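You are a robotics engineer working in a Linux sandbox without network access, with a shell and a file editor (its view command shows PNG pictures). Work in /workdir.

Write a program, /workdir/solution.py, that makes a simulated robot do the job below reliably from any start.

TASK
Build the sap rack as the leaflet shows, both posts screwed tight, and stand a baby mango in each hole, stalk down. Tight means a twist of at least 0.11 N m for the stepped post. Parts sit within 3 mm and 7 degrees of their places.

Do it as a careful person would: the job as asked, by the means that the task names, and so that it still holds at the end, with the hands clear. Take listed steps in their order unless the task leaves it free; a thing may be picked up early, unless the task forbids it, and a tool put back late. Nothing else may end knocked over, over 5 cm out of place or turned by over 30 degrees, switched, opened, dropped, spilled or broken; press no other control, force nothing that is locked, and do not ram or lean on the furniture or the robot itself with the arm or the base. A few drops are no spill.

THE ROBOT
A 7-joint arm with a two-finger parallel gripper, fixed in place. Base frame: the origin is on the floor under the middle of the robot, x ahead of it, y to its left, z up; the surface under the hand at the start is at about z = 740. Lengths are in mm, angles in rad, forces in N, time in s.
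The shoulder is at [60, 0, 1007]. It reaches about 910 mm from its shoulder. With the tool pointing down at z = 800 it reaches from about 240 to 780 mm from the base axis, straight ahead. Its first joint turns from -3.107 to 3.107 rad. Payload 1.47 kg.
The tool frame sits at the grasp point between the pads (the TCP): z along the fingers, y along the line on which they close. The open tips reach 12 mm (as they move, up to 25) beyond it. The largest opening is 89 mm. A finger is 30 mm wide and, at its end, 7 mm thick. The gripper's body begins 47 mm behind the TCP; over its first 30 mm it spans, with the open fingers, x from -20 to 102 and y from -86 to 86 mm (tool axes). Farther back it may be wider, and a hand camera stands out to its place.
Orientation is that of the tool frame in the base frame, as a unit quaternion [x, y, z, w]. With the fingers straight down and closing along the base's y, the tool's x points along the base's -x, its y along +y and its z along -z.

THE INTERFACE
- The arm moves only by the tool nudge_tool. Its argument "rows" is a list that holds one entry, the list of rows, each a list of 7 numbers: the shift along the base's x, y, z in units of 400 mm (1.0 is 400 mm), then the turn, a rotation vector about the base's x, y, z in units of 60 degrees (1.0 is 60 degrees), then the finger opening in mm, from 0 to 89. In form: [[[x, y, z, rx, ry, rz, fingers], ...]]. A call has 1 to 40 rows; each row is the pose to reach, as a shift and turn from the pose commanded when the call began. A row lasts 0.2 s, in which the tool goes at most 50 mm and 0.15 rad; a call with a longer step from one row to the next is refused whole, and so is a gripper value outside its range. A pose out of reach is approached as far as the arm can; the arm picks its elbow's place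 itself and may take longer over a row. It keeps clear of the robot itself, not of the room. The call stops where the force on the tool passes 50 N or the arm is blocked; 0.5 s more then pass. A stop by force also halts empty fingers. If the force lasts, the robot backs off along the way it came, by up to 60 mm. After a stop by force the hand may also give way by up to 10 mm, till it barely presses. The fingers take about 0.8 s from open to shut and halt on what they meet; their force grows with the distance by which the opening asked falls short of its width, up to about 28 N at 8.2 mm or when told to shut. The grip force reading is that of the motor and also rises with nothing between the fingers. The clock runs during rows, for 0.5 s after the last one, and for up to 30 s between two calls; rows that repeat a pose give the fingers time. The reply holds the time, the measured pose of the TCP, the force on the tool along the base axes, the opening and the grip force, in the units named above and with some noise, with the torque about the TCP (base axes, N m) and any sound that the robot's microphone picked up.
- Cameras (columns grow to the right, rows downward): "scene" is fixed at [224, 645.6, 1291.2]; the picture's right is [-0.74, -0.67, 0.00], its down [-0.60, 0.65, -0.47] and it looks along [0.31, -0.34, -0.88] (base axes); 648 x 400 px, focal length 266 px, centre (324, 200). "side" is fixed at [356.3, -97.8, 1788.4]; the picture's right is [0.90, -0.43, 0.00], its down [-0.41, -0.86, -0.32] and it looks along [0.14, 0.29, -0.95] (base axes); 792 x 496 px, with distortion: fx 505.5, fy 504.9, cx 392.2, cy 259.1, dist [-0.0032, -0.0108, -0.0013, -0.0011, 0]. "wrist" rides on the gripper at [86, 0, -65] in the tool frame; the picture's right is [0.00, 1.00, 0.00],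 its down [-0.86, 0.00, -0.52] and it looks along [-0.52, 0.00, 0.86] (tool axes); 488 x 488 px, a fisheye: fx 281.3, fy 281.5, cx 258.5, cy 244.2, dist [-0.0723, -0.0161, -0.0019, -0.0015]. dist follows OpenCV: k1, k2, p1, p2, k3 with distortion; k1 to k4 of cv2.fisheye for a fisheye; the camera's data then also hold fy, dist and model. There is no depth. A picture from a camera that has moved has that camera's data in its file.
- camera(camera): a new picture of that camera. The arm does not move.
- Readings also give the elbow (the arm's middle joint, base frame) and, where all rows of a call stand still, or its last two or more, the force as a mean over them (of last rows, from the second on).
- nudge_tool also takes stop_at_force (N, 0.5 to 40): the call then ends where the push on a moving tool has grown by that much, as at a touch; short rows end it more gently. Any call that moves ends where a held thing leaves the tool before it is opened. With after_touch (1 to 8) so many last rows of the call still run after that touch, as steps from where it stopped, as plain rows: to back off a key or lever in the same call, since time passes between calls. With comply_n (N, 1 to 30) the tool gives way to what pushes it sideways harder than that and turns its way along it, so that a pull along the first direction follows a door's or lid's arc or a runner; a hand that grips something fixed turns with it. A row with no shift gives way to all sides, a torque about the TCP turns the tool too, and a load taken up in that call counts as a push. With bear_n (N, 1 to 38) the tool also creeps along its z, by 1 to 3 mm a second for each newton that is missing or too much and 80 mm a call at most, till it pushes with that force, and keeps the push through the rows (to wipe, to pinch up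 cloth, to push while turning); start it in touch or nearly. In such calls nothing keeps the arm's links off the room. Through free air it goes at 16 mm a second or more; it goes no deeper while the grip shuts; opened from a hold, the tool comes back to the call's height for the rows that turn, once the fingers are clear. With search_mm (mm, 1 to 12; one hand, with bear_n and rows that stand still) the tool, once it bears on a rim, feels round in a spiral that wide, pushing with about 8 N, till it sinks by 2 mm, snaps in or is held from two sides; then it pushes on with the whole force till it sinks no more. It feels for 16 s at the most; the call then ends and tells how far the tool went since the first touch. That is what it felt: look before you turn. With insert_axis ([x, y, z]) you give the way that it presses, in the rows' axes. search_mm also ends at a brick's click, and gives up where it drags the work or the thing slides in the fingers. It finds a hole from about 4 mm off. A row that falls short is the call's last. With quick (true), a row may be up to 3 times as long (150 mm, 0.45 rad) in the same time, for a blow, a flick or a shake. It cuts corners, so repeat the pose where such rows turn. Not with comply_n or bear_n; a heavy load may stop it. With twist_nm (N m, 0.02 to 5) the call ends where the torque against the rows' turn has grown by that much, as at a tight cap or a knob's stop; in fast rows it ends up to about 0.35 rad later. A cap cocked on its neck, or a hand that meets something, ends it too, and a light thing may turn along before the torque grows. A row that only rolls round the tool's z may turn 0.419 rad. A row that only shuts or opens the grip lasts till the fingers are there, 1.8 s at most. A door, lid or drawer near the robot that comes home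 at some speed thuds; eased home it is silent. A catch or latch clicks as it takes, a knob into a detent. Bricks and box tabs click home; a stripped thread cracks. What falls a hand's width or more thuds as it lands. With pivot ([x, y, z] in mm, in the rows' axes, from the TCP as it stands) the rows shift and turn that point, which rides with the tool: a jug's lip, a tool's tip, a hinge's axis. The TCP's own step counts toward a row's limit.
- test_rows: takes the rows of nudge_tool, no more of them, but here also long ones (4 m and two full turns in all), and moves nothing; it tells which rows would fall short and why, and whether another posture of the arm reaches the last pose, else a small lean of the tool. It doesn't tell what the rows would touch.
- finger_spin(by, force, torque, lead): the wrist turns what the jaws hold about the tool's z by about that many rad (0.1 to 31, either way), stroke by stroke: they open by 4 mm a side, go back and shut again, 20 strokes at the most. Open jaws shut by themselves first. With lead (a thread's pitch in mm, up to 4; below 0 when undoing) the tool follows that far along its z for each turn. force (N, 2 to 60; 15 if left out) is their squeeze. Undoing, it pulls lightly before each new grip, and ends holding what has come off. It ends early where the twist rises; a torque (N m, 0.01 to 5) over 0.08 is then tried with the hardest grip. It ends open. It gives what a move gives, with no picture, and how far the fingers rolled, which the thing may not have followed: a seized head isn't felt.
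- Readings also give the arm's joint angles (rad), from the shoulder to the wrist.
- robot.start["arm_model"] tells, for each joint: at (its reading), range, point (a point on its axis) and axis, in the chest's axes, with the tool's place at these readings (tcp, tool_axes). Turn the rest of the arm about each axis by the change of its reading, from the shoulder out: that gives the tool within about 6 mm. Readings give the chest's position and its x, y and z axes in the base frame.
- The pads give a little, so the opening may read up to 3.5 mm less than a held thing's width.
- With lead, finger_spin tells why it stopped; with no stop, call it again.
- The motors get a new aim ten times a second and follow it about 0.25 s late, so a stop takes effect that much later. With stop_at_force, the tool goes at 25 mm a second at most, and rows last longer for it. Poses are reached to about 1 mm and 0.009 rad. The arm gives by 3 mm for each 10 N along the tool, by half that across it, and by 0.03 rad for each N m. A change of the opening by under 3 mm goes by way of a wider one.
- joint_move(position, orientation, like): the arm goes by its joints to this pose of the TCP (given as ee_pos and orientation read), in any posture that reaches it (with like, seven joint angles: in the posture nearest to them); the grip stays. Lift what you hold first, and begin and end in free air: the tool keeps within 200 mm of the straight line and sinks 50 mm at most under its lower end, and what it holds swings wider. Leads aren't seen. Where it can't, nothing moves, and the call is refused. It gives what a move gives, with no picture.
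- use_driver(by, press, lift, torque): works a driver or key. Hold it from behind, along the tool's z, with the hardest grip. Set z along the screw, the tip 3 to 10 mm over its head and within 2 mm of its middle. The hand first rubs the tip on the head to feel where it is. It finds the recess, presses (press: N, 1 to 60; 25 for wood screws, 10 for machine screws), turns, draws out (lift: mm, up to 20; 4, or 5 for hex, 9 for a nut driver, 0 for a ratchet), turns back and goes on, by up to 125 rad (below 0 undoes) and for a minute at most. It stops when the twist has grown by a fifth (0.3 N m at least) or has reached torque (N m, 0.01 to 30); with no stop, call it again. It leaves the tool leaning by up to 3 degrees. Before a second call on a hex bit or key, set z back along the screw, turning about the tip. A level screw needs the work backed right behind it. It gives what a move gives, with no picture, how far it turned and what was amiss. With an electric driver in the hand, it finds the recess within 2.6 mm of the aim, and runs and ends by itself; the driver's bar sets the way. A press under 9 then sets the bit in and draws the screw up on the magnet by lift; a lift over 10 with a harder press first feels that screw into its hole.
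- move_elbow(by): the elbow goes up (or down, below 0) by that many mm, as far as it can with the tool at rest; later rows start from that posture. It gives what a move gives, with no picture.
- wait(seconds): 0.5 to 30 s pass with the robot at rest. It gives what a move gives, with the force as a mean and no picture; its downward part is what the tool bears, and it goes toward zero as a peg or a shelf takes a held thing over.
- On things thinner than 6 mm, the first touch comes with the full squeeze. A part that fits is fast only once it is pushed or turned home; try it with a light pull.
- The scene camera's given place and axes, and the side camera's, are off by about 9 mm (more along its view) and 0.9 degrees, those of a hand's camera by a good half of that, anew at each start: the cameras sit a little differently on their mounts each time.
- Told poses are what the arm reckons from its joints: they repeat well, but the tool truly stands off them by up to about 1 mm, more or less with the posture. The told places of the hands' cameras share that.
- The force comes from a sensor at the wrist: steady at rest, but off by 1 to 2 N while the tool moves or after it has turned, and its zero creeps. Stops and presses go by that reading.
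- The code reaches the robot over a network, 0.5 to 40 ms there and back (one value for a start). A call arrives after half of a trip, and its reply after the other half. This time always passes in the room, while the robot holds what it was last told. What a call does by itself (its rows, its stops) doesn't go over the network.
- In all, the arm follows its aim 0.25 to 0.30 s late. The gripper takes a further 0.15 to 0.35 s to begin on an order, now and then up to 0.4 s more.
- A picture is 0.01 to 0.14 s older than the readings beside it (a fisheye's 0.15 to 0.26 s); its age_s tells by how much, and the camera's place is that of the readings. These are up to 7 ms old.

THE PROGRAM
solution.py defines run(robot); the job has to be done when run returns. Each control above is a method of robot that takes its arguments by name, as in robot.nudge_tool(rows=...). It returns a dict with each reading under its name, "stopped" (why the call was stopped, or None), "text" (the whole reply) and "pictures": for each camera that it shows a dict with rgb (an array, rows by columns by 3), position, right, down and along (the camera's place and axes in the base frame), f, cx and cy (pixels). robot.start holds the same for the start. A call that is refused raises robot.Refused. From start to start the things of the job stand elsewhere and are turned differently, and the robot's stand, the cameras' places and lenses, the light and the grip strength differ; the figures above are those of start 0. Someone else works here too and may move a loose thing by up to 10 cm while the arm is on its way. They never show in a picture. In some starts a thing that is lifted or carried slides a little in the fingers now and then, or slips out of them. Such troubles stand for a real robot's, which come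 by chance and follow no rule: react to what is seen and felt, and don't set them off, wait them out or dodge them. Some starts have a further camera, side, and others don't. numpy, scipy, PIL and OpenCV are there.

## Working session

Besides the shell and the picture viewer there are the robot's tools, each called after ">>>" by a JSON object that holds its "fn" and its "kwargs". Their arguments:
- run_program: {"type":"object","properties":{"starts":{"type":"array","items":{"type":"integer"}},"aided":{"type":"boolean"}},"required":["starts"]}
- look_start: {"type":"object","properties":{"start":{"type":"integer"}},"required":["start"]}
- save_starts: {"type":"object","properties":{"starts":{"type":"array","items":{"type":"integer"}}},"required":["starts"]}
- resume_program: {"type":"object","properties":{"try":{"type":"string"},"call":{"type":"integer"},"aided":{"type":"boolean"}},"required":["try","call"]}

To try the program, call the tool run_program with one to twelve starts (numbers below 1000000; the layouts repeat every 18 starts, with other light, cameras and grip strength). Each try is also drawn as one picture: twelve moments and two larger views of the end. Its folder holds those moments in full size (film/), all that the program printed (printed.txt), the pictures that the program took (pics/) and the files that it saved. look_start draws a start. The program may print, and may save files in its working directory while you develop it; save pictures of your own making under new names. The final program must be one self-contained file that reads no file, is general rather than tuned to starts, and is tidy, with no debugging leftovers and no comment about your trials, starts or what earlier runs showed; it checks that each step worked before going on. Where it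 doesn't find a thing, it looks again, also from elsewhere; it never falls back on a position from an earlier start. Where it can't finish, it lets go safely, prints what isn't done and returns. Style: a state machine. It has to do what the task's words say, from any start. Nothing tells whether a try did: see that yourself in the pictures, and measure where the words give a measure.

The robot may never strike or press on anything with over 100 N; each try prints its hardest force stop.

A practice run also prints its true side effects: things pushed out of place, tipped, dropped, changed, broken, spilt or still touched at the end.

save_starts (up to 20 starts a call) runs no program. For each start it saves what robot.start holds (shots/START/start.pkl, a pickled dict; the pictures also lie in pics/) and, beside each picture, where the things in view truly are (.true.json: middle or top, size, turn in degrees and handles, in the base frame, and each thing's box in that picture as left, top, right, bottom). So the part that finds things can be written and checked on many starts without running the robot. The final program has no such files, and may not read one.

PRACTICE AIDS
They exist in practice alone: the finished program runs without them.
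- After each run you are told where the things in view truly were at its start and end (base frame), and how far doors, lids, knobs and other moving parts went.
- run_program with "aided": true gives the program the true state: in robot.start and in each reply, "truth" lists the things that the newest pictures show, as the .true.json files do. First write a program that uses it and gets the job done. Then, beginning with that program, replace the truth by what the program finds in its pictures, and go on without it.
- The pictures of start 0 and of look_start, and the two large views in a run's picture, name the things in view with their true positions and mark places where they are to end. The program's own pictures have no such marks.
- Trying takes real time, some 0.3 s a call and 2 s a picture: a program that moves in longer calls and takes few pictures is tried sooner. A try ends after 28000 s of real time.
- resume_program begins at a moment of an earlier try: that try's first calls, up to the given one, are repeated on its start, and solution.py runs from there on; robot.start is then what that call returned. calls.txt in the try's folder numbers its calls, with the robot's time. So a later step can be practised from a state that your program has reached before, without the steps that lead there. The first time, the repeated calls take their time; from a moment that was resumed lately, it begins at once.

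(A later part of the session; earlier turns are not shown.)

View /workdir/v/a.png

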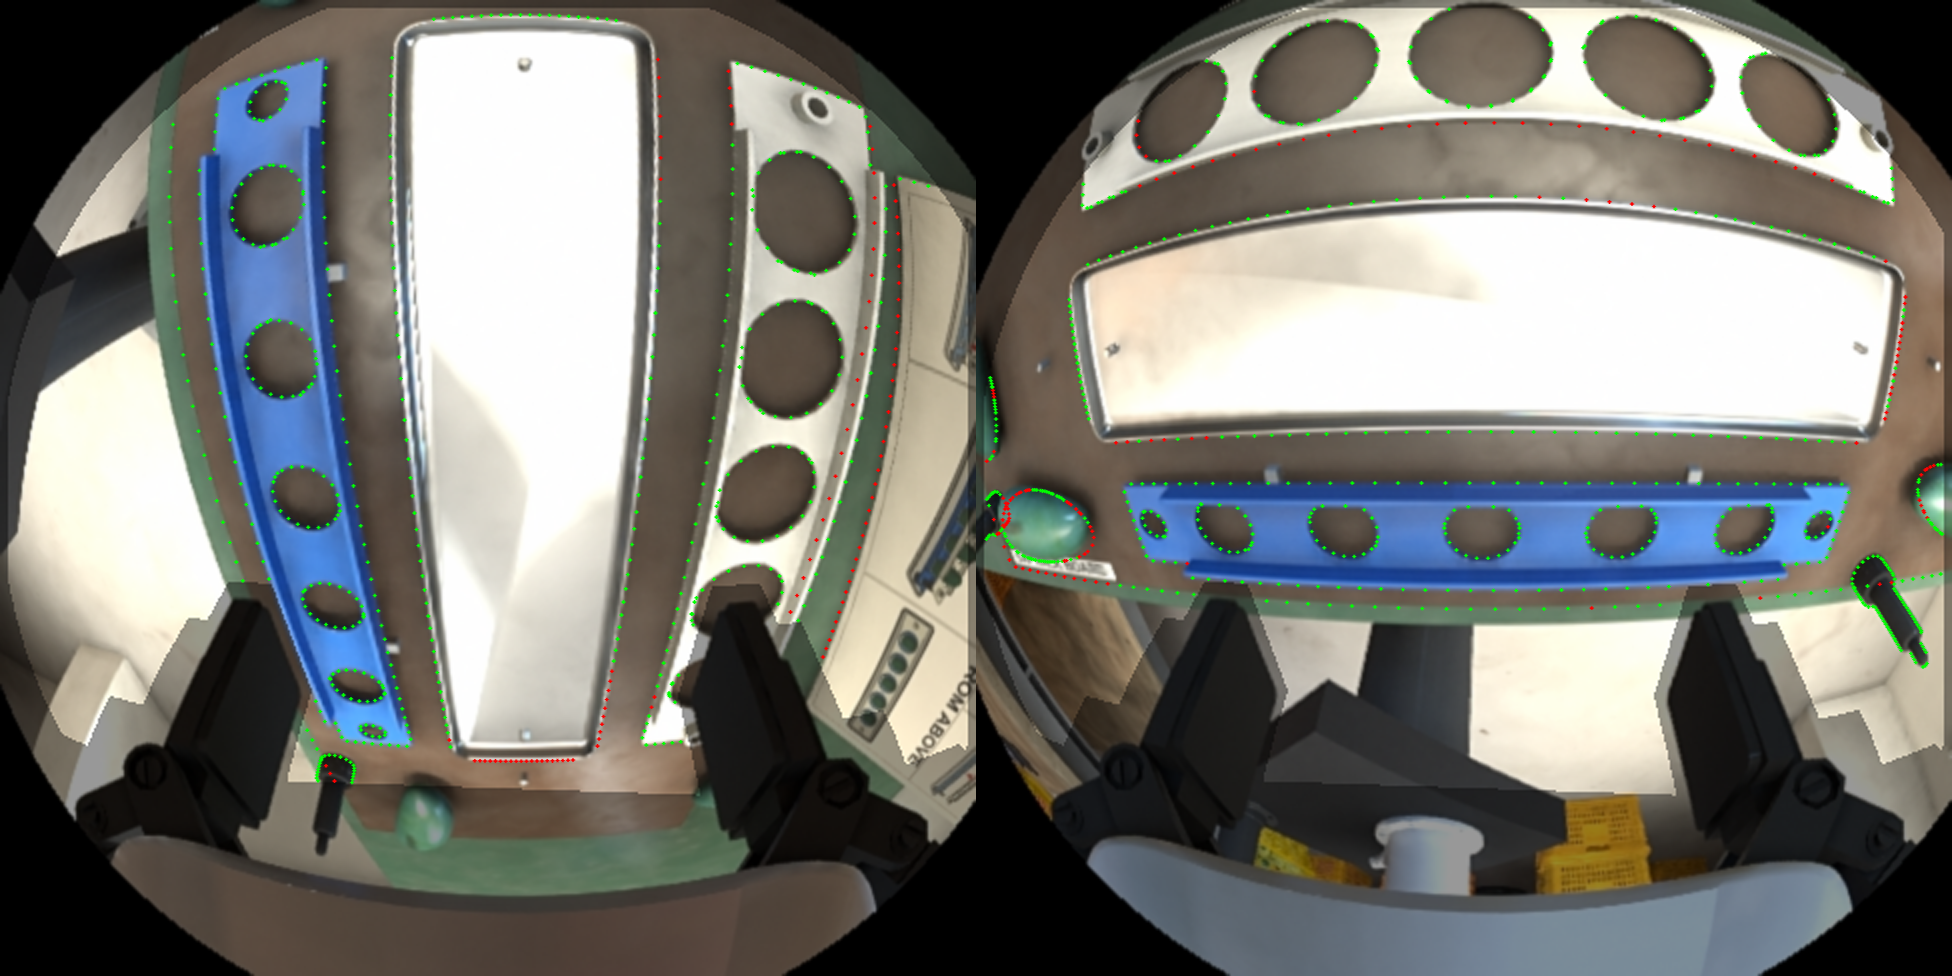

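```bash
cd /workdir && ls && cat src/a_head.py src/b_shapes.py
```

```text
build.sh
core.py
dev.py
exp1.py
exp2.py
exp3.py
exp4.py
exp5.py
exp6.py
exp7.py
exp8.py
kin.py
lib0.py
pics
runs
shots
solution.py
src
start0
t1.py
tools.py
truth.py
v
"""Builds the sap rack and stands a baby mango, stalk down, in each of its holes.

Lengths are in mm, angles in rad, forces in N. Poses are 4 x 4 matrices in the base frame.
"""
import itertools
from dataclasses import dataclass

import cv2
import numpy as np
from scipy.spatial.transform import Rotation

UP = np.array([0.0, 0.0, 1.0])


# ---------------------------------------------------------------- geometry

def pose(rotation=np.eye(3), position=(0, 0, 0)):
    T = np.eye(4)
    T[:3, :3], T[:3, 3] = rotation, position
    return T


def turn(vector):
    return Rotation.from_rotvec(vector).as_matrix()


def turn_between(A, B):
    """The rotation vector that takes the orientation of pose A to that of pose B."""
    return Rotation.from_matrix(B[..., :3, :3] @ np.swapaxes(A[..., :3, :3], -1, -2)).as_rotvec()


def flat_pose(position, yaw):
    return pose(turn(yaw * UP), position)


def axes_pose(x, z, position):
    """The pose with this z axis and with its x axis as near to x as can be."""
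    z = unit(z)
    y = unit(np.cross(z, x))
    return pose(np.column_stack([np.cross(y, z), y, z]), position)


def shifted(T, shift):
    return pose(T[:3, :3], T[:3, 3] + shift)


def stepped(T, step):
    """T after a shift and a turn about its own origin, both along the base axes."""
    return pose(turn(step[3:]) @ T[:3, :3], T[:3, 3] + step[:3])


def inverse(T):
    return pose(T[:3, :3].T, -T[:3, :3].T @ T[:3, 3])


def place(T, points):
    return np.asarray(points) @ T[:3, :3].T + T[:3, 3]


def local(T, points):
    return (np.asarray(points) - T[:3, 3]) @ T[:3, :3]


def length(v):
    return np.sqrt(np.sum(np.square(v), axis=-1))


def unit(v):
    v = np.asarray(v, float)
    return v / (length(v)[..., None] + 1e-12)


def heading(v):
    return np.arctan2(v[1], v[0])


def angle_between(a, b):
    return np.arccos(np.clip(unit(a) @ unit(b), -1, 1))


# ---------------------------------------------------------------- shapes of the things

def block(*excess):
    """Signed distance to a solid, from how far a point lies beyond each of its bounds."""
    excess = np.broadcast_arrays(*excess)
    outside = np.sqrt(sum(np.maximum(e, 0) ** 2 for e in excess))
    return outside + np.minimum(np.maximum.reduce(excess), 0)


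def span(value, low, high):
    return np.maximum(low - value, value - high)


def segment(start, end, spacing):
    start, end = np.array(start, float), np.array(end, float)
    count = max(1, int(length(end - start) / spacing))
    points = start + np.outer((np.arange(count) + 0.5) / count, end - start)
    return np.hstack([points, np.tile(unit(end - start), (count, 1))])


def circle(x, z, radius, count):
    a = (np.arange(count) + 0.5) * 2 * np.pi / count
    c, s = np.cos(a), np.sin(a)
    return np.column_stack([x + radius * c, radius * s, z + 0 * a, -s, c, 0 * a])


class Shape:
    """A rigid body: a signed distance, and edges (point, tangent) that may form its outline."""
    cue = 'light'
    edges = np.zeros((0, 6))

    def distance(self, p):
        raise NotImplementedError

    def outline(self, eye):
        """Points of the outline as seen from eye, with their outward normals."""
        points, ray = self.edges[:, :3], unit(self.edges[:, :3] - eye)
        normal = np.cross(self.edges[:, 3:], ray)
        clear = length(normal) > 0.25
        points, ray, normal = points[clear], ray[clear], unit(normal[clear])
        along = (ray[:, None] * np.arange(-28, 28.1, 0.8)[:, None]).astype(np.float32)

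        def meets(start, rows):
            return self.distance(start[rows, None].astype(np.float32) + along[rows]).min(1) < 0

        every = np.ones(len(points), bool)
        ahead, behind = meets(points + 0.7 * normal, every), meets(points - 0.7 * normal, every)
        normal[ahead] *= -1
        rim = ahead != behind
        rim[rim] = ~meets(points + 2.5 * normal, rim)
        return points[rim], normal[rim]


class Rail(Shape):
    """A channel with five holes and an eye at each end. Origin: the middle of its underside."""
    HALF, HEIGHT, PLATE, WALL, WALL_HALF, PITCH, EYE_AT = 224.0, 18.0, 4.0, 3.0, 184.0, 76.0, 208.0

    def __init__(self, name, cue, width, hole, eye, collar, seat):
        self.name, self.cue, self.width, self.seat = name, cue, width, seat
        self.hole, self.eye, self.collar = hole / 2, eye / 2, collar / 2
        x, y, w, edges = self.HALF, width / 2, self.WALL_HALF, []
        for z in (0, self.PLATE):
            edges += [circle(k * self.PITCH, z, self.hole, 20) for k in range(-2, 3)]
            for s in (-1, 1):
                edges.append(segment((s * x, -y, z), (s * x, y, z), 7))
                edges += [segment((s * w, t * y, z), (s * x, t * y, z), 10) for t in (-1, 1)]
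                if not collar:
                    edges.append(circle(s * self.EYE_AT, z, self.eye, 12))
        for s in (-1, 1):
            for at, z in ((y, 0), (y, self.HEIGHT), (y - self.WALL, self.HEIGHT)):
                edges.append(segment((-w, s * at, z), (w, s * at, z), 12))
        self.edges = np.vstack(edges)

    def distance(self, p):
        x, y, z = np.abs(p[..., 0]), np.abs(p[..., 1]), p[..., 2]
        to_hole = np.hypot(x - self.PITCH * np.minimum(np.round(x / self.PITCH), 2), y)
        to_eye = np.hypot(x - self.EYE_AT, y)
        half = self.width / 2
        bounds = np.maximum.reduce([x - self.HALF, y - half, self.hole - to_hole, self.eye - to_eye])
        d = np.minimum(block(bounds, span(z, 0, self.PLATE)),
                       block(x - self.WALL_HALF, span(y, half - self.WALL, half), span(z, 0, self.HEIGHT)))
        if self.collar:
            d = np.minimum(d, block(span(to_eye, self.eye, self.collar), span(z, 0, 14)))
        return d


class Tray(Shape):
    """The drip tray. Origin: the middle of its underside."""
    name = 'drip tray'
    cue = 'any'
    HALF, HALF_WIDTH, HEIGHT, FLOOR, STUD_TOP = 235.0, 55.0, 16.0, 4.0, 15.0

    def __init__(self):
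        x, y, z = self.HALF, self.HALF_WIDTH, self.HEIGHT - 1
        self.edges = np.vstack([part for s in (-1, 1) for part in (
            segment((15 - x, s * y, z), (x - 15, s * y, z), 10), segment((s * x, 15 - y, z), (s * x, y - 15, z), 4))])

    def distance(self, p):
        rim = np.maximum(np.abs(p[..., 0]) - self.HALF, np.abs(p[..., 1]) - self.HALF_WIDTH)
        return np.minimum(block(rim, span(p[..., 2], 0, self.FLOOR)),
                          block(span(rim, -7, 0), span(p[..., 2], 0, self.HEIGHT)))

    def outline(self, eye):
        points, tangent = self.edges[:, :3], self.edges[:, 3:]
        normal = unit(np.cross(tangent, points - eye))
        outward = np.cross(tangent, UP)
        outward *= np.sign(np.sum(outward * points, 1))[:, None]
        return points, normal * np.sign(np.sum(normal * outward, 1))[:, None]


class Post(Shape):
    """The stepped post. Origin: the middle of its foot's underside, z toward the pin."""
    name = 'stepped post'
    cue = 'dark'
    STEPS = ((16.0, 0.0, 22.0), (10.0, 22.0, 80.0), (5.0, 80.0, 97.0), (3.0, 97.0, 102.0))
    HEIGHT, SHAFT = 102.0, 20.0

    def distance(self, p):
        r = np.hypot(p[..., 0], p[..., 1])
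        return np.minimum.reduce([block(r - radius, span(p[..., 2], low, high)) for radius, low, high in self.STEPS])

    def outline(self, eye):
        edges = [circle(0, z, 15.6, 18) for z in (0.4, 21.6)] + [circle(0, 79.2, 9.4, 12), circle(0, 101.7, 2.2, 6)]
        for radius, low, high in self.STEPS[:3]:
            spread = np.arccos(min(1, radius / (np.hypot(*eye[:2]) + 1e-9)))
            for a in heading(eye) + np.array([-spread, spread]):
                x, y = radius * np.cos(a), radius * np.sin(a)
                edges.append(segment((x, y, low + 1), (x, y, high - 1), 3))
        self.edges = np.vstack(edges)
        return super().outline(eye)


class Mango(Shape):
    """A baby mango. Origin: its middle, z from the stalk to the tip, x across its wider side."""
    name = 'baby mango'
    cue = 'colour'
    MIDDLE, HALF = 1.5, 53.5
    WIDE = (0, 0, 0, -4.0, 26.5)
    THICK = (0, 0, 0, -3.5, 24.0)
    BEND = (0, 0, 4.0, 0, 0)

    def __init__(self):
        t, a = np.meshgrid(np.sin(np.linspace(-1.52, 1.52, 61)), np.arange(60) * np.pi / 30, indexing='ij')
        self.grid = self.surface(t, a)
        self.normals = unit(np.cross(self.surface(t, a + 1e-4) - self.grid, self.surface(t + 1e-5, a) - self.grid))

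    def surface(self, t, a):
        round_off = np.sqrt(1 - t * t)
        return np.stack([np.polyval(self.BEND, t) + np.polyval(self.WIDE, t) * round_off * np.cos(a),
                         np.polyval(self.THICK, t) * round_off * np.sin(a), self.MIDDLE + self.HALF * t], -1)

    def distance(self, p):
        t = (p[..., 2] - self.MIDDLE) / self.HALF
        s = np.clip(t, -1, 1)
        wide, thick = np.polyval(self.WIDE, s), np.polyval(self.THICK, s)
        x, y = (p[..., 0] - np.polyval(self.BEND, s)) / wide, p[..., 1] / thick
        k = np.sqrt(x * x + y * y + t * t)
        return k * (k - 1) / (np.sqrt((x / wide) ** 2 + (y / thick) ** 2 + (t / self.HALF) ** 2) + 1e-9)

    def outline(self, eye):
        points, normals = self.grid.reshape(-1, 3), self.normals.reshape(-1, 3)
        ray = unit(points - eye)
        facing = np.abs(np.sum(normals * ray, 1))
        across = axes_pose([0.6, 0.7, 0.4], eye, (0, 0, 0))
        flat = local(across, points)
        sector = (np.arctan2(flat[:, 1], flat[:, 0]) * 36 / np.pi // 1).astype(int)
        order = np.lexsort((facing, sector))
        best = order[np.unique(sector[order], return_index=True)[1]]
        return points[best], normals[best]


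class Leaflet(Shape):
    """A stiff sheet that leans on a strut. Origin: the middle of its lower edge, y to its back."""
    name = 'leaflet'
    cue = 'any'
    HALF, BACK, HEIGHT, DEPTH = 210.0, 134.0, 265.0, 193.0

    def __init__(self):
        x, y, z = self.HALF, self.BACK, self.HEIGHT
        corners = [(-x, 0, 0), (x, 0, 0), (x, y, z), (-x, y, z)]
        self.edges = np.vstack([segment(corners[k - 1], corners[k], 10) for k in range(4)])

    def distance(self, p):
        front = (p[..., 2] * self.BACK - p[..., 1] * self.HEIGHT) / np.hypot(self.BACK, self.HEIGHT)
        return block(np.abs(p[..., 0]) - self.HALF, np.maximum(front, p[..., 2] - self.HEIGHT), p[..., 1] - self.DEPTH)

    def outline(self, eye):
        points = self.edges[:, :3]
        normal = unit(np.cross(self.edges[:, 3:], points - eye))
        return points, normal * np.sign(np.sum(normal * (points - points.mean(0)), 1))[:, None]


class Slab(Shape):
    """A box. Origin: the middle of its underside."""
    name = 'slab'
    cue = 'colour'

    def __init__(self, half_x, half_y, height):
        self.half, self.height = np.array([half_x, half_y]), height
        corners = [(-half_x, -half_y, height), (half_x, -half_y, height), (half_x, half_y, height), (-half_x, half_y, height)]
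        self.edges = np.vstack([segment(corners[k - 1], corners[k], 15) for k in range(4)])

    def distance(self, p):
        return block(np.abs(p[..., 0]) - self.half[0], np.abs(p[..., 1]) - self.half[1], span(p[..., 2], 0, self.height))

    outline = Leaflet.outline


REST = Rail('rest rail', 'blue', width=56.0, hole=40.0, eye=22.0, collar=0.0, seat=22.0)
GUIDE = Rail('guide rail', 'light', width=78.0, hole=62.0, eye=12.0, collar=18.0, seat=80.0)
TRAY, POST, MANGO, LEAFLET, BOARD = Tray(), Post(), Mango(), Leaflet(), Slab(450.0, 180.0, 8.0)


@dataclass(eq=False)
class Thing:
    shape: Shape
    pose: np.ndarray
    support: float = 0.0

    @property
    def at(self):
        return self.pose[:3, 3]

    @property
    def axis(self):
        return self.pose[:3, 2]

    def distance(self, points):
        return self.shape.distance(local(self.pose, points))
```

```bash
cd /workdir && cat src/c_vision.py dev.py t1.py kin.py
```

```text
# ---------------------------------------------------------------- pictures

CAMERA_MOUNT = axes_pose([0, 1, 0], [-0.5174, 0, 0.8557], (85.7, 0, -63.5))


def finger_reach(gap):
    """How far the fingertips stand beyond the TCP at this opening."""
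    return 25 - 13 * (max(gap - 5, 0) / 84) ** 2.2


def hand_boxes(gap):
    """The fingers, their links and the palm as (low corner, high corner) in the tool frame."""
    y, tip = gap / 2, finger_reach(gap)
    side = [((-15, y, tip - 12), (15, y + 7, tip)), ((-15, y, tip - 38), (15, y + 12, tip - 12)),
            ((-15, y - 3, tip - 52), (15, y + 21, tip - 36)), ((-9, y, tip - 90), (9, y + 43, tip - 48))]
    mirrored = [((a[0], -b[1], a[2]), (b[0], -a[1], b[2])) for a, b in side]
    return side + mirrored + [((-26, -52, -100), (26, 52, -47))]


def sample(image, uv):
    uv = np.asarray(uv, np.float32)
    grid = uv.reshape(-1, uv.shape[-2], 2) if uv.ndim > 2 else uv[:, None]
    values = cv2.remap(image, grid, None, cv2.INTER_LINEAR, borderMode=cv2.BORDER_CONSTANT)
    return values.reshape(uv.shape[:-1] + image.shape[2:])


class View:
    """One picture. `mount` is the correction to its camera's told pose, shared between pictures."""

    def __init__(self, picture, mount, gap=None):
        self.told = axes_pose(picture['right'], picture['along'], picture['position'])
        self.mount = mount
        self.focal = np.array([picture['f'], picture.get('fy', picture['f'])])
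        self.centre = np.array([picture['cx'], picture['cy']])
        self.bend = picture['dist'][:4] if picture.get('model') == 'fisheye' else None
        self.rgb = cv2.GaussianBlur(picture['rgb'].astype(np.float32) / 255, (0, 0), 0.6)
        self.cues = {}
        self.open = np.zeros(self.rgb.shape[:2], np.float32)
        self.open[4:-4, 4:-4] = 1
        if gap is not None:
            self.mask_hand(gap)

    @property
    def pose(self):
        return self.told @ self.mount.correction

    @property
    def tool(self):
        return self.told @ inverse(CAMERA_MOUNT)

    def project(self, points):
        p = local(self.pose, points)
        if self.bend is None:
            return self.centre + self.focal * p[..., :2] / np.maximum(p[..., 2:], 1)
        radius = length(p[..., :2]) + 1e-9
        angle = np.arctan2(radius, p[..., 2])
        bent = np.where(angle < 1.3, angle * np.polyval([*self.bend[::-1], 1], angle ** 2), 3 * angle)
        return self.centre + self.focal * p[..., :2] * (bent / radius)[..., None]

    def mask_hand(self, gap):
        rows, columns = np.indices(self.open.shape)
        self.open[np.hypot(columns - self.centre[0], rows - self.centre[1]) > 0.92 * self.focal[0]] = 0
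        slack = 1.5 if self.mount.known else 6.0
        for low, high in hand_boxes(gap):
            ticks = [np.linspace(a - slack, b + slack, 4) for a, b in zip(low, high)]
            uv = self.project(place(self.tool, np.array(list(itertools.product(*ticks)))))
            cv2.fillConvexPoly(self.open, cv2.convexHull(np.round(uv).astype(np.int32)), 0)

    def cue(self, name):
        """A picture in which the named quality of a thing is high."""
        if name not in self.cues:
            r, g, b = np.moveaxis(np.log(self.rgb + 0.06), -1, 0)
            light = (r + g + b) / 3
            self.cues[name] = {
                'light': lambda: light, 'any': lambda: light[..., None], 'dark': lambda: -light,
                'blue': lambda: b - r, 'green': lambda: g - 0.65 * r - 0.35 * b, 'orange': lambda: r - (g + b) / 2,
                'colour': lambda: np.dstack([0.8 * light, 1.6 * (g - r), g - b]),
            }[name]()
        return self.cues[name]

    def plan(self, image, points):
        """The image at these points in space, and whether each of them is in sight."""
        uv = self.project(points)
        return sample(image, uv), sample(self.open, uv) > 0.99


@dataclass
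class Mount:
    correction: np.ndarray
    known: bool = False


# ---------------------------------------------------------------- fitting shapes to pictures

@dataclass
class Match:
    """Outline points, the pixels that each moves per mm, and how far off its edge was found."""
    points: np.ndarray
    slope: np.ndarray
    offset: np.ndarray
    strength: np.ndarray


def visible_outline(thing, view, others):
    eye = view.pose[:3, 3]
    points, normals = thing.shape.outline(local(thing.pose, eye))
    world = place(thing.pose, points)
    keep = sample(view.open, view.project(world)) > 0.99 if len(world) else np.zeros(0, bool)
    for other in others:
        if other is not thing and keep.any():
            rays = world[keep, None] + unit(eye - world[keep])[:, None] * np.arange(3, 140, 3.0)[:, None]
            keep[keep] = other.distance(rays).min(1) > 1.0
    return points[keep], normals[keep]


def match_edges(thing, view, outline, reach):
    """Looks across the outline, `reach` pixels to each side, for the picture's edges."""
    points, normals = place(thing.pose, outline[0]), outline[1] @ thing.pose[:3, :3].T
    uv = view.project(points)
    jacobian = np.stack([view.project(points + step) - uv for step in 0.1 * np.eye(3)], -1) * 10
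    tangent = np.einsum('nij,nj->ni', jacobian, unit(np.cross(normals, points - view.pose[:3, 3])))
    across = unit(np.column_stack([tangent[:, 1], -tangent[:, 0]]))
    across *= np.sign(np.einsum('ni,nij,nj->n', across, jacobian, normals))[:, None]
    ticks = np.arange(-reach - 2.5, reach + 2.6, 0.5)
    lines = uv[:, None] + ticks[:, None] * across[:, None]

    def profile(image):
        return sum(sample(image, lines + k * unit(tangent)[:, None]) for k in (-1, 0, 1)) / 3

    cue = profile(view.cue(thing.shape.cue))
    rise = cue[:, :-4] - cue[:, 4:]
    rise = length(rise) if rise.ndim == 3 else rise
    rise = (rise * (sample(view.open, lines)[:, 2:-2] > 0.99))[:, 3:-3]
    middle = ticks[5:-5]
    best = np.argmax(np.sqrt(np.maximum(rise, 0)) * np.exp(-0.5 * (middle / (reach + 1)) ** 2), 1)
    rows = np.arange(len(points))[:, None]
    strength = rise[rows[:, 0], best] * (best > 0) * (best < len(middle) - 1)
    colours = profile(view.rgb)[rows, best[:, None] + np.arange(1, 10)]
    steps = np.maximum(np.einsum('nkc,nc->nk', np.diff(colours, axis=1), colours[:, -1] - colours[:, 0]), 0) ** 2
    offset = middle[best] + steps @ np.arange(-1.75, 2, 0.5) / (steps.sum(1) + 1e-12)
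    return Match(points, np.einsum('ni,nij->nj', across, jacobian), offset, strength)


def held_near(start, shift, tilt, spin=None, height=None):
    """A prior that keeps a thing near a pose; tilt and spin are about its own z axis."""
    weights = np.zeros((6, 6))
    weights[:3, :3] = np.diag(1 / np.array([shift, shift, height or shift]))
    weights[3:, 3:] = np.diag(1 / np.array([tilt, tilt, spin or tilt])) @ start[:3, :3].T
    return start, weights


def fit(things, views, priors, reaches=(8, 4, 2), others=(), mount=None):
    """Moves the things (and the camera's mount, if given) till their outlines meet the pictures' edges."""
    size = 6 * len(things) + 6
    for reach in reaches:
        pairs = [(k, view, visible_outline(thing, view, others)) for k, thing in enumerate(things) for view in views]
        for _ in range(3):
            rows, offsets, weights = [np.zeros((0, size))], [[]], [[]]
            for k, view, outline in pairs:
                if len(outline[0]) < 4:
                    continue
                m = match_edges(things[k], view, outline, reach)
                row = np.zeros((len(m.points), size))
                row[:, 6 * k:6 * k + 6] = np.hstack([m.slope, np.cross(m.points - things[k].at, m.slope)])
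                if view.mount is mount:
                    R, eye = view.pose[:3, :3], view.pose[:3, 3]
                    row[:, -6:] = -np.hstack([m.slope @ R, np.cross(m.points - eye, m.slope) @ R])
                rows.append(row)
                offsets.append(m.offset)
                weights.append(np.clip(m.strength / 0.25, 0, 1))
            A, b, w = np.vstack(rows), np.concatenate(offsets), np.concatenate(weights)
            pulls = [(k, weight, np.r_[start[:3, 3] - things[k].at, turn_between(things[k].pose, start)])
                     for k, (start, weight) in enumerate(priors)]
            drift = np.zeros(6) if mount is None else -np.r_[mount.correction[:3, 3], turn_between(pose(), mount.correction)]
            pulls.append((len(things), np.diag([1 / 6] * 3 + [1 / 0.015] * 3), drift))
            H, g = np.zeros((size, size)), np.zeros(size)
            for k, weight, error in pulls:
                H[6 * k:6 * k + 6, 6 * k:6 * k + 6] = weight.T @ weight
                g[6 * k:6 * k + 6] = weight.T @ weight @ error
            step = np.zeros(size)
            for scale in (0.6, 0.3, 0.2, 0.2):
                robust = w / (1 + ((b - A @ step) / (0.2 + scale * reach)) ** 2) ** 2
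                step = np.linalg.solve(H + A.T @ (A * robust[:, None]), g + A.T @ (robust * b))
            for k, thing in enumerate(things):
                thing.pose = stepped(thing.pose, step[6 * k:6 * k + 6])
            if mount is not None:
                mount.correction = mount.correction @ stepped(pose(), step[-6:])


def edge_support(thing, view, others=()):
    """The share of the outline in sight that lies on an edge, and how many points are in sight."""
    outline = visible_outline(thing, view, others)
    if len(outline[0]) < 4:
        return 0.0, 0
    m = match_edges(thing, view, outline, 3)
    return float(np.mean(np.clip(m.strength / 0.2, 0, 1) * (np.abs(m.offset) < 1.2))), len(m.offset)
from core import *
from tools import load, grid
import pickle, glob, time
np.set_printoptions(precision=2, suppress=True, linewidth=160)
def views_of(D, mount, tags):
    return [View(v['cam'], mount, v['read']['finger_gap']) for v in D['views'] if v['tag'] in tags]
def true_thing(t):
    c=np.array(t['centre'],float); y=np.radians(t['yaw']); n=t['name']; d=np.array([np.cos(y),np.sin(y),0])
    if n=='rest rail': return Thing(REST, flat_pose(c-[0,0,9],y))
    if n=='guide rail': return Thing(GUIDE, flat_pose(c-[0,0,9],y))
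    if n=='drip tray': return Thing(TRAY, flat_pose(c-[0,0,8],y))
    if n=='sap rack board': return Thing(BOARD, flat_pose([c[0],c[1],740],y))
    if n=='sap rack leaflet': T=flat_pose([c[0],c[1],740],y); return Thing(LEAFLET, shifted(T,-96.5*T[:3,1]))
    if n=='stepped post':
        if t['tilt']<20: return Thing(POST, flat_pose(c-[0,0,51],0))
        z=d*np.sin(np.radians(t['tilt']))+UP*np.cos(np.radians(t['tilt'])); return Thing(POST, axes_pose(UP,z,c-51*z))
    if n=='baby mango':
        z=-(d+0.1*UP); return Thing(MANGO, axes_pose(np.cross(z,UP),z,c))
def draw(view, things, others=(), s=2, crop=None):
    im=cv2.resize((np.clip(view.rgb,0,1)[:,:,::-1]*255*(0.6+0.4*view.open[...,None])).astype(np.uint8),None,fx=s,fy=s,interpolation=cv2.INTER_CUBIC)
    for t in things:
        o=visible_outline(t,view,others)
        if len(o[0])<4: continue
        m=match_edges(t,view,o,3); uv=(view.project(m.points)+.5)*s-.5
        for p,off,st in zip(uv,m.offset,m.strength):
            cv2.circle(im,tuple(int(x) for x in np.round(p*4)),5,(0,255,0) if abs(off)<1.2 and st>.1 else (0,0,255),-1,cv2.LINE_AA,2)
    if crop is not None:
        c=view.project(things[0].at if crop[0] is None else crop[0])*s; w=crop[1]
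        im=cv2.getRectSubPix(im,(w,w),(float(c[0]),float(c[1])))
    return im
def mstr(m): return np.r_[m.correction[:3,3], np.degrees(turn_between(pose(),m.correction))]
from dev import *
for s in (22,24,28,30,32,35):
    D=load(f'runs/010_start{s}'); M=Mount(pose()); V=views_of(D,M,('calib',))
    T=[true_thing(t) for t in D['truth'] if 'rail' in t['name'] and t['tilt']==0]
    T0=[t.pose.copy() for t in T]; t0=time.time()
    fit(T,V,[held_near(t.pose,30,0.05) for t in T],(14,8,4,2,2),mount=M)
    print(s,mstr(M),[ (t.at-a[:3,3], np.degrees(turn_between(a,t.pose))) for t,a in zip(T,T0)],round(time.time()-t0,1))
    print('   ',[round(edge_support(t,v)[0],2) for t in T for v in V])
    if s==24:
        M.known=True; V=views_of(D,M,('calib',))
        A=[true_thing(t) for t in D['truth'] if 'rail' not in t['name']]
        grid([draw(v,T+[a for a in A if a]) for v in (V[0],V[2])],2)
import numpy as np
from scipy.spatial.transform import Rotation as Rot
PTS = np.array([[60,0,0],[60,0,0],[60,0,293],[112.5,0,293],[35,0,635.5],[35,0,635.5],[-41,0,732.5]], float) + [0,0,1007]
TCP0 = np.array([-41,0,882.3+1007]); T0 = np.diag([-1.,-1,1])
LO = np.array([-3.05,-2.02,-3.05,-0.05,-3.05,-1.65,-3.05]); HI = np.array([3.05,2.05,3.05,3.15,3.05,3.1,3.05])
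def fk(q):
    n=len(q); R=np.tile(np.eye(3),(n,1,1)); P=np.zeros((n,7,3)); A=np.zeros((n,7,3)); p=np.tile(PTS[0],(n,1))
    for j in range(7):
        if j: p=p+R@(PTS[j]-PTS[j-1])
        c,s=np.cos(q[:,j]),np.sin(q[:,j]); Q=np.zeros((n,3,3))
        if j%2==0: Q[:,0,0]=Q[:,1,1]=c; Q[:,1,0]=s; Q[:,0,1]=-s; Q[:,2,2]=1
        else: Q[:,0,0]=Q[:,2,2]=c; Q[:,0,2]=s; Q[:,2,0]=-s; Q[:,1,1]=1
        P[:,j]=p; A[:,j]=R[:,:,2-j%2]; R=R@Q
    return p+R@(TCP0-PTS[6]),R@T0,P,A
def ik(p,R,q,it=60):
    q=q.copy()
    for i in range(it):
        x,T,P,A=fk(q)
        e=np.hstack([(p-x)/300,Rot.from_matrix(R@T.transpose(0,2,1)).as_rotvec()])
        J=np.concatenate([np.cross(A,x[:,None]-P)/300,A],2).transpose(0,2,1)
        Jp=J.transpose(0,2,1)@np.linalg.inv(J@J.transpose(0,2,1)+(2e-3 if i<it-15 else 1e-4)*np.eye(6))
        n=np.zeros_like(q); n[:,2]=-q[:,2]*0.2*(i<it-15)
        dq=(Jp@(e[...,None]-J@n[...,None]))[...,0]+n
        q=np.clip(q+dq*np.minimum(1,0.4/(np.abs(dq).max(1,keepdims=True)+1e-9)),LO,HI)
    return q,np.linalg.norm(e,axis=1)*300
def solve(p,R):
    n=len(p); az=np.arctan2(p[:,1],p[:,0]-60); best=np.zeros((n,7)); bc=np.full(n,1e9)
    for q7 in (-2,0,2):
        q=np.tile([0,0.3,0,1.7,0,1.1,q7],(n,1)); q[:,0]=az
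        q,e=ik(p,R,q); c=e+0.05*np.abs(q[:,[2,4,6]]).sum(1)
        m=c<bc; best[m]=q[m]; bc[m]=c[m]
    return best,bc
def frame(z,x):
    z=np.array(z,float);x=np.array(x,float);return np.column_stack([x,np.cross(z,x),z])
```

```bash
cd /workdir && cat lib0.py tools.py truth.py exp8.py build.sh; ls runs
```

```text
import numpy as np, cv2, pickle
from scipy.spatial.transform import Rotation as Rot

def down(yaw, pitch=0.0):
    """yaw: heading in which the hand camera looks."""
    return Rot.from_euler('z', yaw).as_matrix() @ Rot.from_euler('y', -pitch).as_matrix() @ np.diag([-1.0, 1.0, -1.0])

class Arm:
    def __init__(s, robot):
        s.r = robot; s.last = robot.start; s.n = 0
        s.p = np.array(s.last['ee_pos'], float); s.R = Rot.from_quat(s.last['orientation']).as_matrix()
        s.g = 89.0 if s.last['finger_gap'] > 85 else 0
    def sync(s):
        s.p = np.array(s.last['ee_pos'], float); s.R = Rot.from_quat(s.last['orientation']).as_matrix()
    def log(s, tag):
        l = s.last
        print(tag, 't', l['time'], 'p', l['ee_pos'], 'q', l['orientation'], 'F', l['contact_force'], 'T', l['wrist_torque'], 'gap', l['finger_gap'], l['gripper_force'], 'J', l['joint angles'], 'STOP' if l['stopped'] else '', l['stopped'] or '')
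    def go(s, p=None, R=None, g=None, step=40, rstep=0.13, hold=0, **kw):
        p = s.p if p is None else np.array(p, float); R = s.R if R is None else R
        g = s.g if g is None else g
        rv = Rot.from_matrix(R @ s.R.T).as_rotvec(); d = p - s.p
        n = int(max(1, np.ceil(np.linalg.norm(d) / step), np.ceil(np.linalg.norm(rv) / rstep)))
        rows = [[*(d * k / n / 400), *(rv * k / n / np.radians(60)), g] for k in range(1, n + 1)]
        rows += [rows[-1]] * hold
        s.last = s.r.nudge_tool(rows=[[[float(x) for x in r] for r in rows]], **kw)
        s.g = g
        if s.last['stopped']: s.sync()
        else: s.p, s.R = p, R
        s.log('go')
        return s.last
    def pic(s, name, cam='wrist'):
        r = s.r.camera(camera=cam)
        pickle.dump(r, open(f'{name}.pkl', 'wb'))
        return r

PTS = np.array([[60,0,0],[60,0,0],[60,0,293],[112.5,0,293],[35,0,635.5],[35,0,635.5],[-41,0,732.5]], float) + [0,0,1007]
AXS = np.array([[0,0,1],[0,1,0],[0,0,1],[0,1,0],[0,0,1],[0,1,0],[0,0,1]], float)
TCP0 = np.array([-41,0,882.3+1007]); T0 = np.diag([-1.,-1,1])
LO = np.array([-3.05,-2.02,-3.05,-0.05,-3.05,-1.65,-3.05]); HI = np.array([3.05,2.05,3.05,3.15,3.05,3.1,3.05])
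def fk(q):
    R = np.eye(3); t = np.zeros(3); P=[]; A=[]
    for j in range(7):
        p = R@PTS[j]+t; a = R@AXS[j]; P.append(p); A.append(a)
        Q = Rot.from_rotvec(a*q[j]).as_matrix(); R = Q@R; t = Q@(t-p)+p
    return R@TCP0+t, R@T0, np.array(P), np.array(A)
def ik(p, R, q0=None):
    best=None
    az = np.arctan2(p[1], p[0]-60)
    for q7 in ([-2,0,2] if q0 is None else [0]):
        q = np.array([az,0.3,0,1.7,0,1.1,q7]) if q0 is None else np.array(q0,float)
        for it in range(100):
            x,T,P,A = fk(q)
            e = np.r_[(p-x)/300, Rot.from_matrix(R@T.T).as_rotvec()]
            J = np.vstack([np.cross(A,x-P).T/300, A.T])
            Jp = J.T@np.linalg.inv(J@J.T+1e-4*np.eye(6))
            n = np.zeros(7); n[2] = -q[2]*0.3
            dq = Jp@e + (np.eye(7)-Jp@J)@n*(it<80)
            q = np.clip(q+dq*min(1,0.3/np.abs(dq).max()+1e-9), LO, HI)
        c = np.linalg.norm(e)*1000+np.abs(q[[2,4,6]]).sum()*0.1
        if best is None or c<best[0]: best=(c,q,np.linalg.norm(e))
    return best[1], best[2]
def jm(s, p, R, q=None):
    p=np.array(p,float)
    if q is None: q,e = ik(p,R)
    s.last = s.r.joint_move(position=[float(x) for x in p], orientation=[float(x) for x in Rot.from_matrix(R).as_quat()], like=[float(x) for x in q])
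    s.p, s.R = p, R; print('want', np.round(q,3)); s.log('jm')
Arm.jm = jm
def call(s, name, **kw):
    s.last = getattr(s.r, name)(**kw); s.sync(); print(name, kw, '\n', s.last['text'].replace('\n',' | '))
    return s.last
Arm.call = call
def show(r, name):
    for t in r.get('truth', []):
        if name in t['name']: print('   ', t['name'], t['centre'], t['yaw'], t['tilt'], t['foot_top_z'])
import builtins
_f = open('log.txt', 'a')
def print(*a): builtins.print(*a, file=_f, flush=True)
def brief(r):
    return ' | '.join(l for l in r['text'].split('\n') if not l.startswith(('chest', 'elbow', 'joint', 'gripper_force')))
def call(s, name, **kw):
    s.last = getattr(s.r, name)(**kw); s.sync(); print(name, kw, brief(s.last))
    return s.last
Arm.call = call
def log(s, tag):
    l = s.last
    print(tag, l['time'], l['ee_pos'], l['orientation'], 'F', l.get('mean force', l['contact_force']), 'T', l['wrist_torque'], 'g', l['finger_gap'], (l['stopped'] or '')[:60], {k: v for k, v in l.items() if k not in KEYS and not k.startswith('stopped')} or '')
KEYS = ['stopped','text','time','ee_pos','orientation','contact_force','wrist_torque','finger_gap','gripper_force','joint angles','elbow','chest position','chest axes','pictures','truth','mean force',"joints allow a turn about the tool's z of"]
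Arm.log = log
import pickle,cv2,numpy as np
def L(p,cam='wrist'): return pickle.load(open(p,'rb'))['pictures'][cam]
def bgr(c): return np.ascontiguousarray(c['rgb'][:,:,::-1])
def grid(ims,n,s=1.0,out='v/a.png'):
    h=max(i.shape[0] for i in ims); w=max(i.shape[1] for i in ims)
    ims=[cv2.copyMakeBorder(i if i.ndim==3 else cv2.cvtColor(i,cv2.COLOR_GRAY2BGR),0,h-i.shape[0],0,w-i.shape[1],cv2.BORDER_CONSTANT) for i in ims]
    while len(ims)%n: ims.append(np.zeros_like(ims[0]))
    g=np.vstack([np.hstack(ims[i:i+n]) for i in range(0,len(ims),n)])
    if s!=1: g=cv2.resize(g,None,fx=s,fy=s,interpolation=cv2.INTER_CUBIC if s>1 else cv2.INTER_AREA)
    cv2.imwrite(out,g)
def proj(c,P):
    P=np.asarray(P,float)-c['position']
    x,y,z=P@c['right'],P@c['down'],P@c['along']
    fy=c.get('fy',c['f'])
    if c.get('model')=='fisheye':
        r=np.hypot(x,y)+1e-9; t=np.arctan2(r,z); k=c['dist']; t2=t*t
        s=t*(1+t2*(k[0]+t2*(k[1]+t2*(k[2]+t2*k[3]))))/r
        return np.stack([c['cx']+c['f']*x*s,c['cy']+fy*y*s],-1)
    return np.stack([c['cx']+c['f']*x/z,c['cy']+fy*y/z],-1)
def ortho(c,o,u,v,w,h,s):
    a,b=np.meshgrid((np.arange(int(w*s))+.5)/s-w/2,(np.arange(int(h*s))+.5)/s-h/2)
    P=np.asarray(o,float)+a[...,None]*np.asarray(u,float)+b[...,None]*np.asarray(v,float)
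    m=proj(c,P).astype(np.float32)
    return cv2.remap(bgr(c),m[...,0],m[...,1],cv2.INTER_CUBIC)
def load(d):
    D=pickle.load(open(d+'/data.pkl','rb'))
    for v in D['views']: v['cam']['rgb']=cv2.imdecode(v['cam']['rgb'],1)
    return D
import json,glob
def things(i):
    T={}
    for f in glob.glob(f'/workdir/shots/{i}/pics/*.true.json'):
        for t in json.load(open(f))['things']: T[(t['name'],tuple(t['centre']))]=t
    return list(T.values())
CX = np.array([86,0,-65.]); CA = np.array([-0.517,0,0.856])
def run(robot):
    a = Arm(robot); D = []; T = {}
    def keep(tag, r, cam):
        c = dict(r['pictures'][cam]); c['rgb'] = cv2.imencode('.png', c['rgb'])[1]
        D.append(dict(tag=tag, cam=c, read={k: v for k, v in a.last.items() if k not in ('pictures','text','truth')}))
        for t in r['truth']: T[(t['name'], tuple(t['centre']))] = t
    for cam in robot.start['pictures']: keep('start_'+cam, robot.start, cam)
    def shot(tag):
        a.go(hold=1); keep(tag, robot.camera(camera='wrist'), 'wrist')
    def to(p, R):
        try: a.jm(p, R); return True
        except robot.Refused as e: print('refused', p, e); return False
    a.go(a.p*[1,1,0]+[0,0,1080])
    azs = [-50,-15,20,55,90]
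    if a.p[1] > 0: azs = azs[::-1]
    for az in np.radians(azs):
        if to([60+400*np.cos(az), 400*np.sin(az), 1080], down(az+np.pi, -0.5)): shot('sweep')
    tray = [t for t in T.values() if t['name']=='drip tray'][0]
    c = np.array(tray['centre']); y = np.radians(tray['yaw']); u = np.array([np.cos(y),np.sin(y),0]); v = np.array([-u[1],u[0],0])
    for du, dv, z, yaw, pit in [(-60,-10,930,y,0), (-100,20,920,y-np.pi/2,-0.7), (0,-30,940,y-np.pi/2,0), (100,20,920,y-np.pi/2,-0.7), (60,-10,930,y+np.pi,0)]:
        if to(c*[1,1,0]+du*u+dv*v+[0,0,z], down(yaw,pit)): shot('calib')
    ts = [t for t in T.values() if t['name'] in ('baby mango','stepped post')]
    ts.sort(key=lambda t: np.arctan2(t['centre'][1], t['centre'][0]-60))
    if a.p[1] > 0: ts = ts[::-1]
    for t in ts:
        c = np.array(t['centre']); az = np.arctan2(c[1], c[0]-60); r = np.hypot(c[0]-60, c[1])
        rr = min(r-70, 580)
        if to([60+rr*np.cos(az), rr*np.sin(az), 950], down(az+np.pi, -0.5 if r < 650 else -0.8)): shot('close')
    pickle.dump(dict(views=D, truth=list(T.values())), open('data.pkl','wb'))
#!/bin/bash
cd /workdir; cat src/[a-z]_*.py > core.py
002_start4
003_start5
004_start5
005_start5
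006_start5
007_start5
008_start15
009_start12
010_start22
010_start24
010_start28
010_start30
010_start32
010_start35
```

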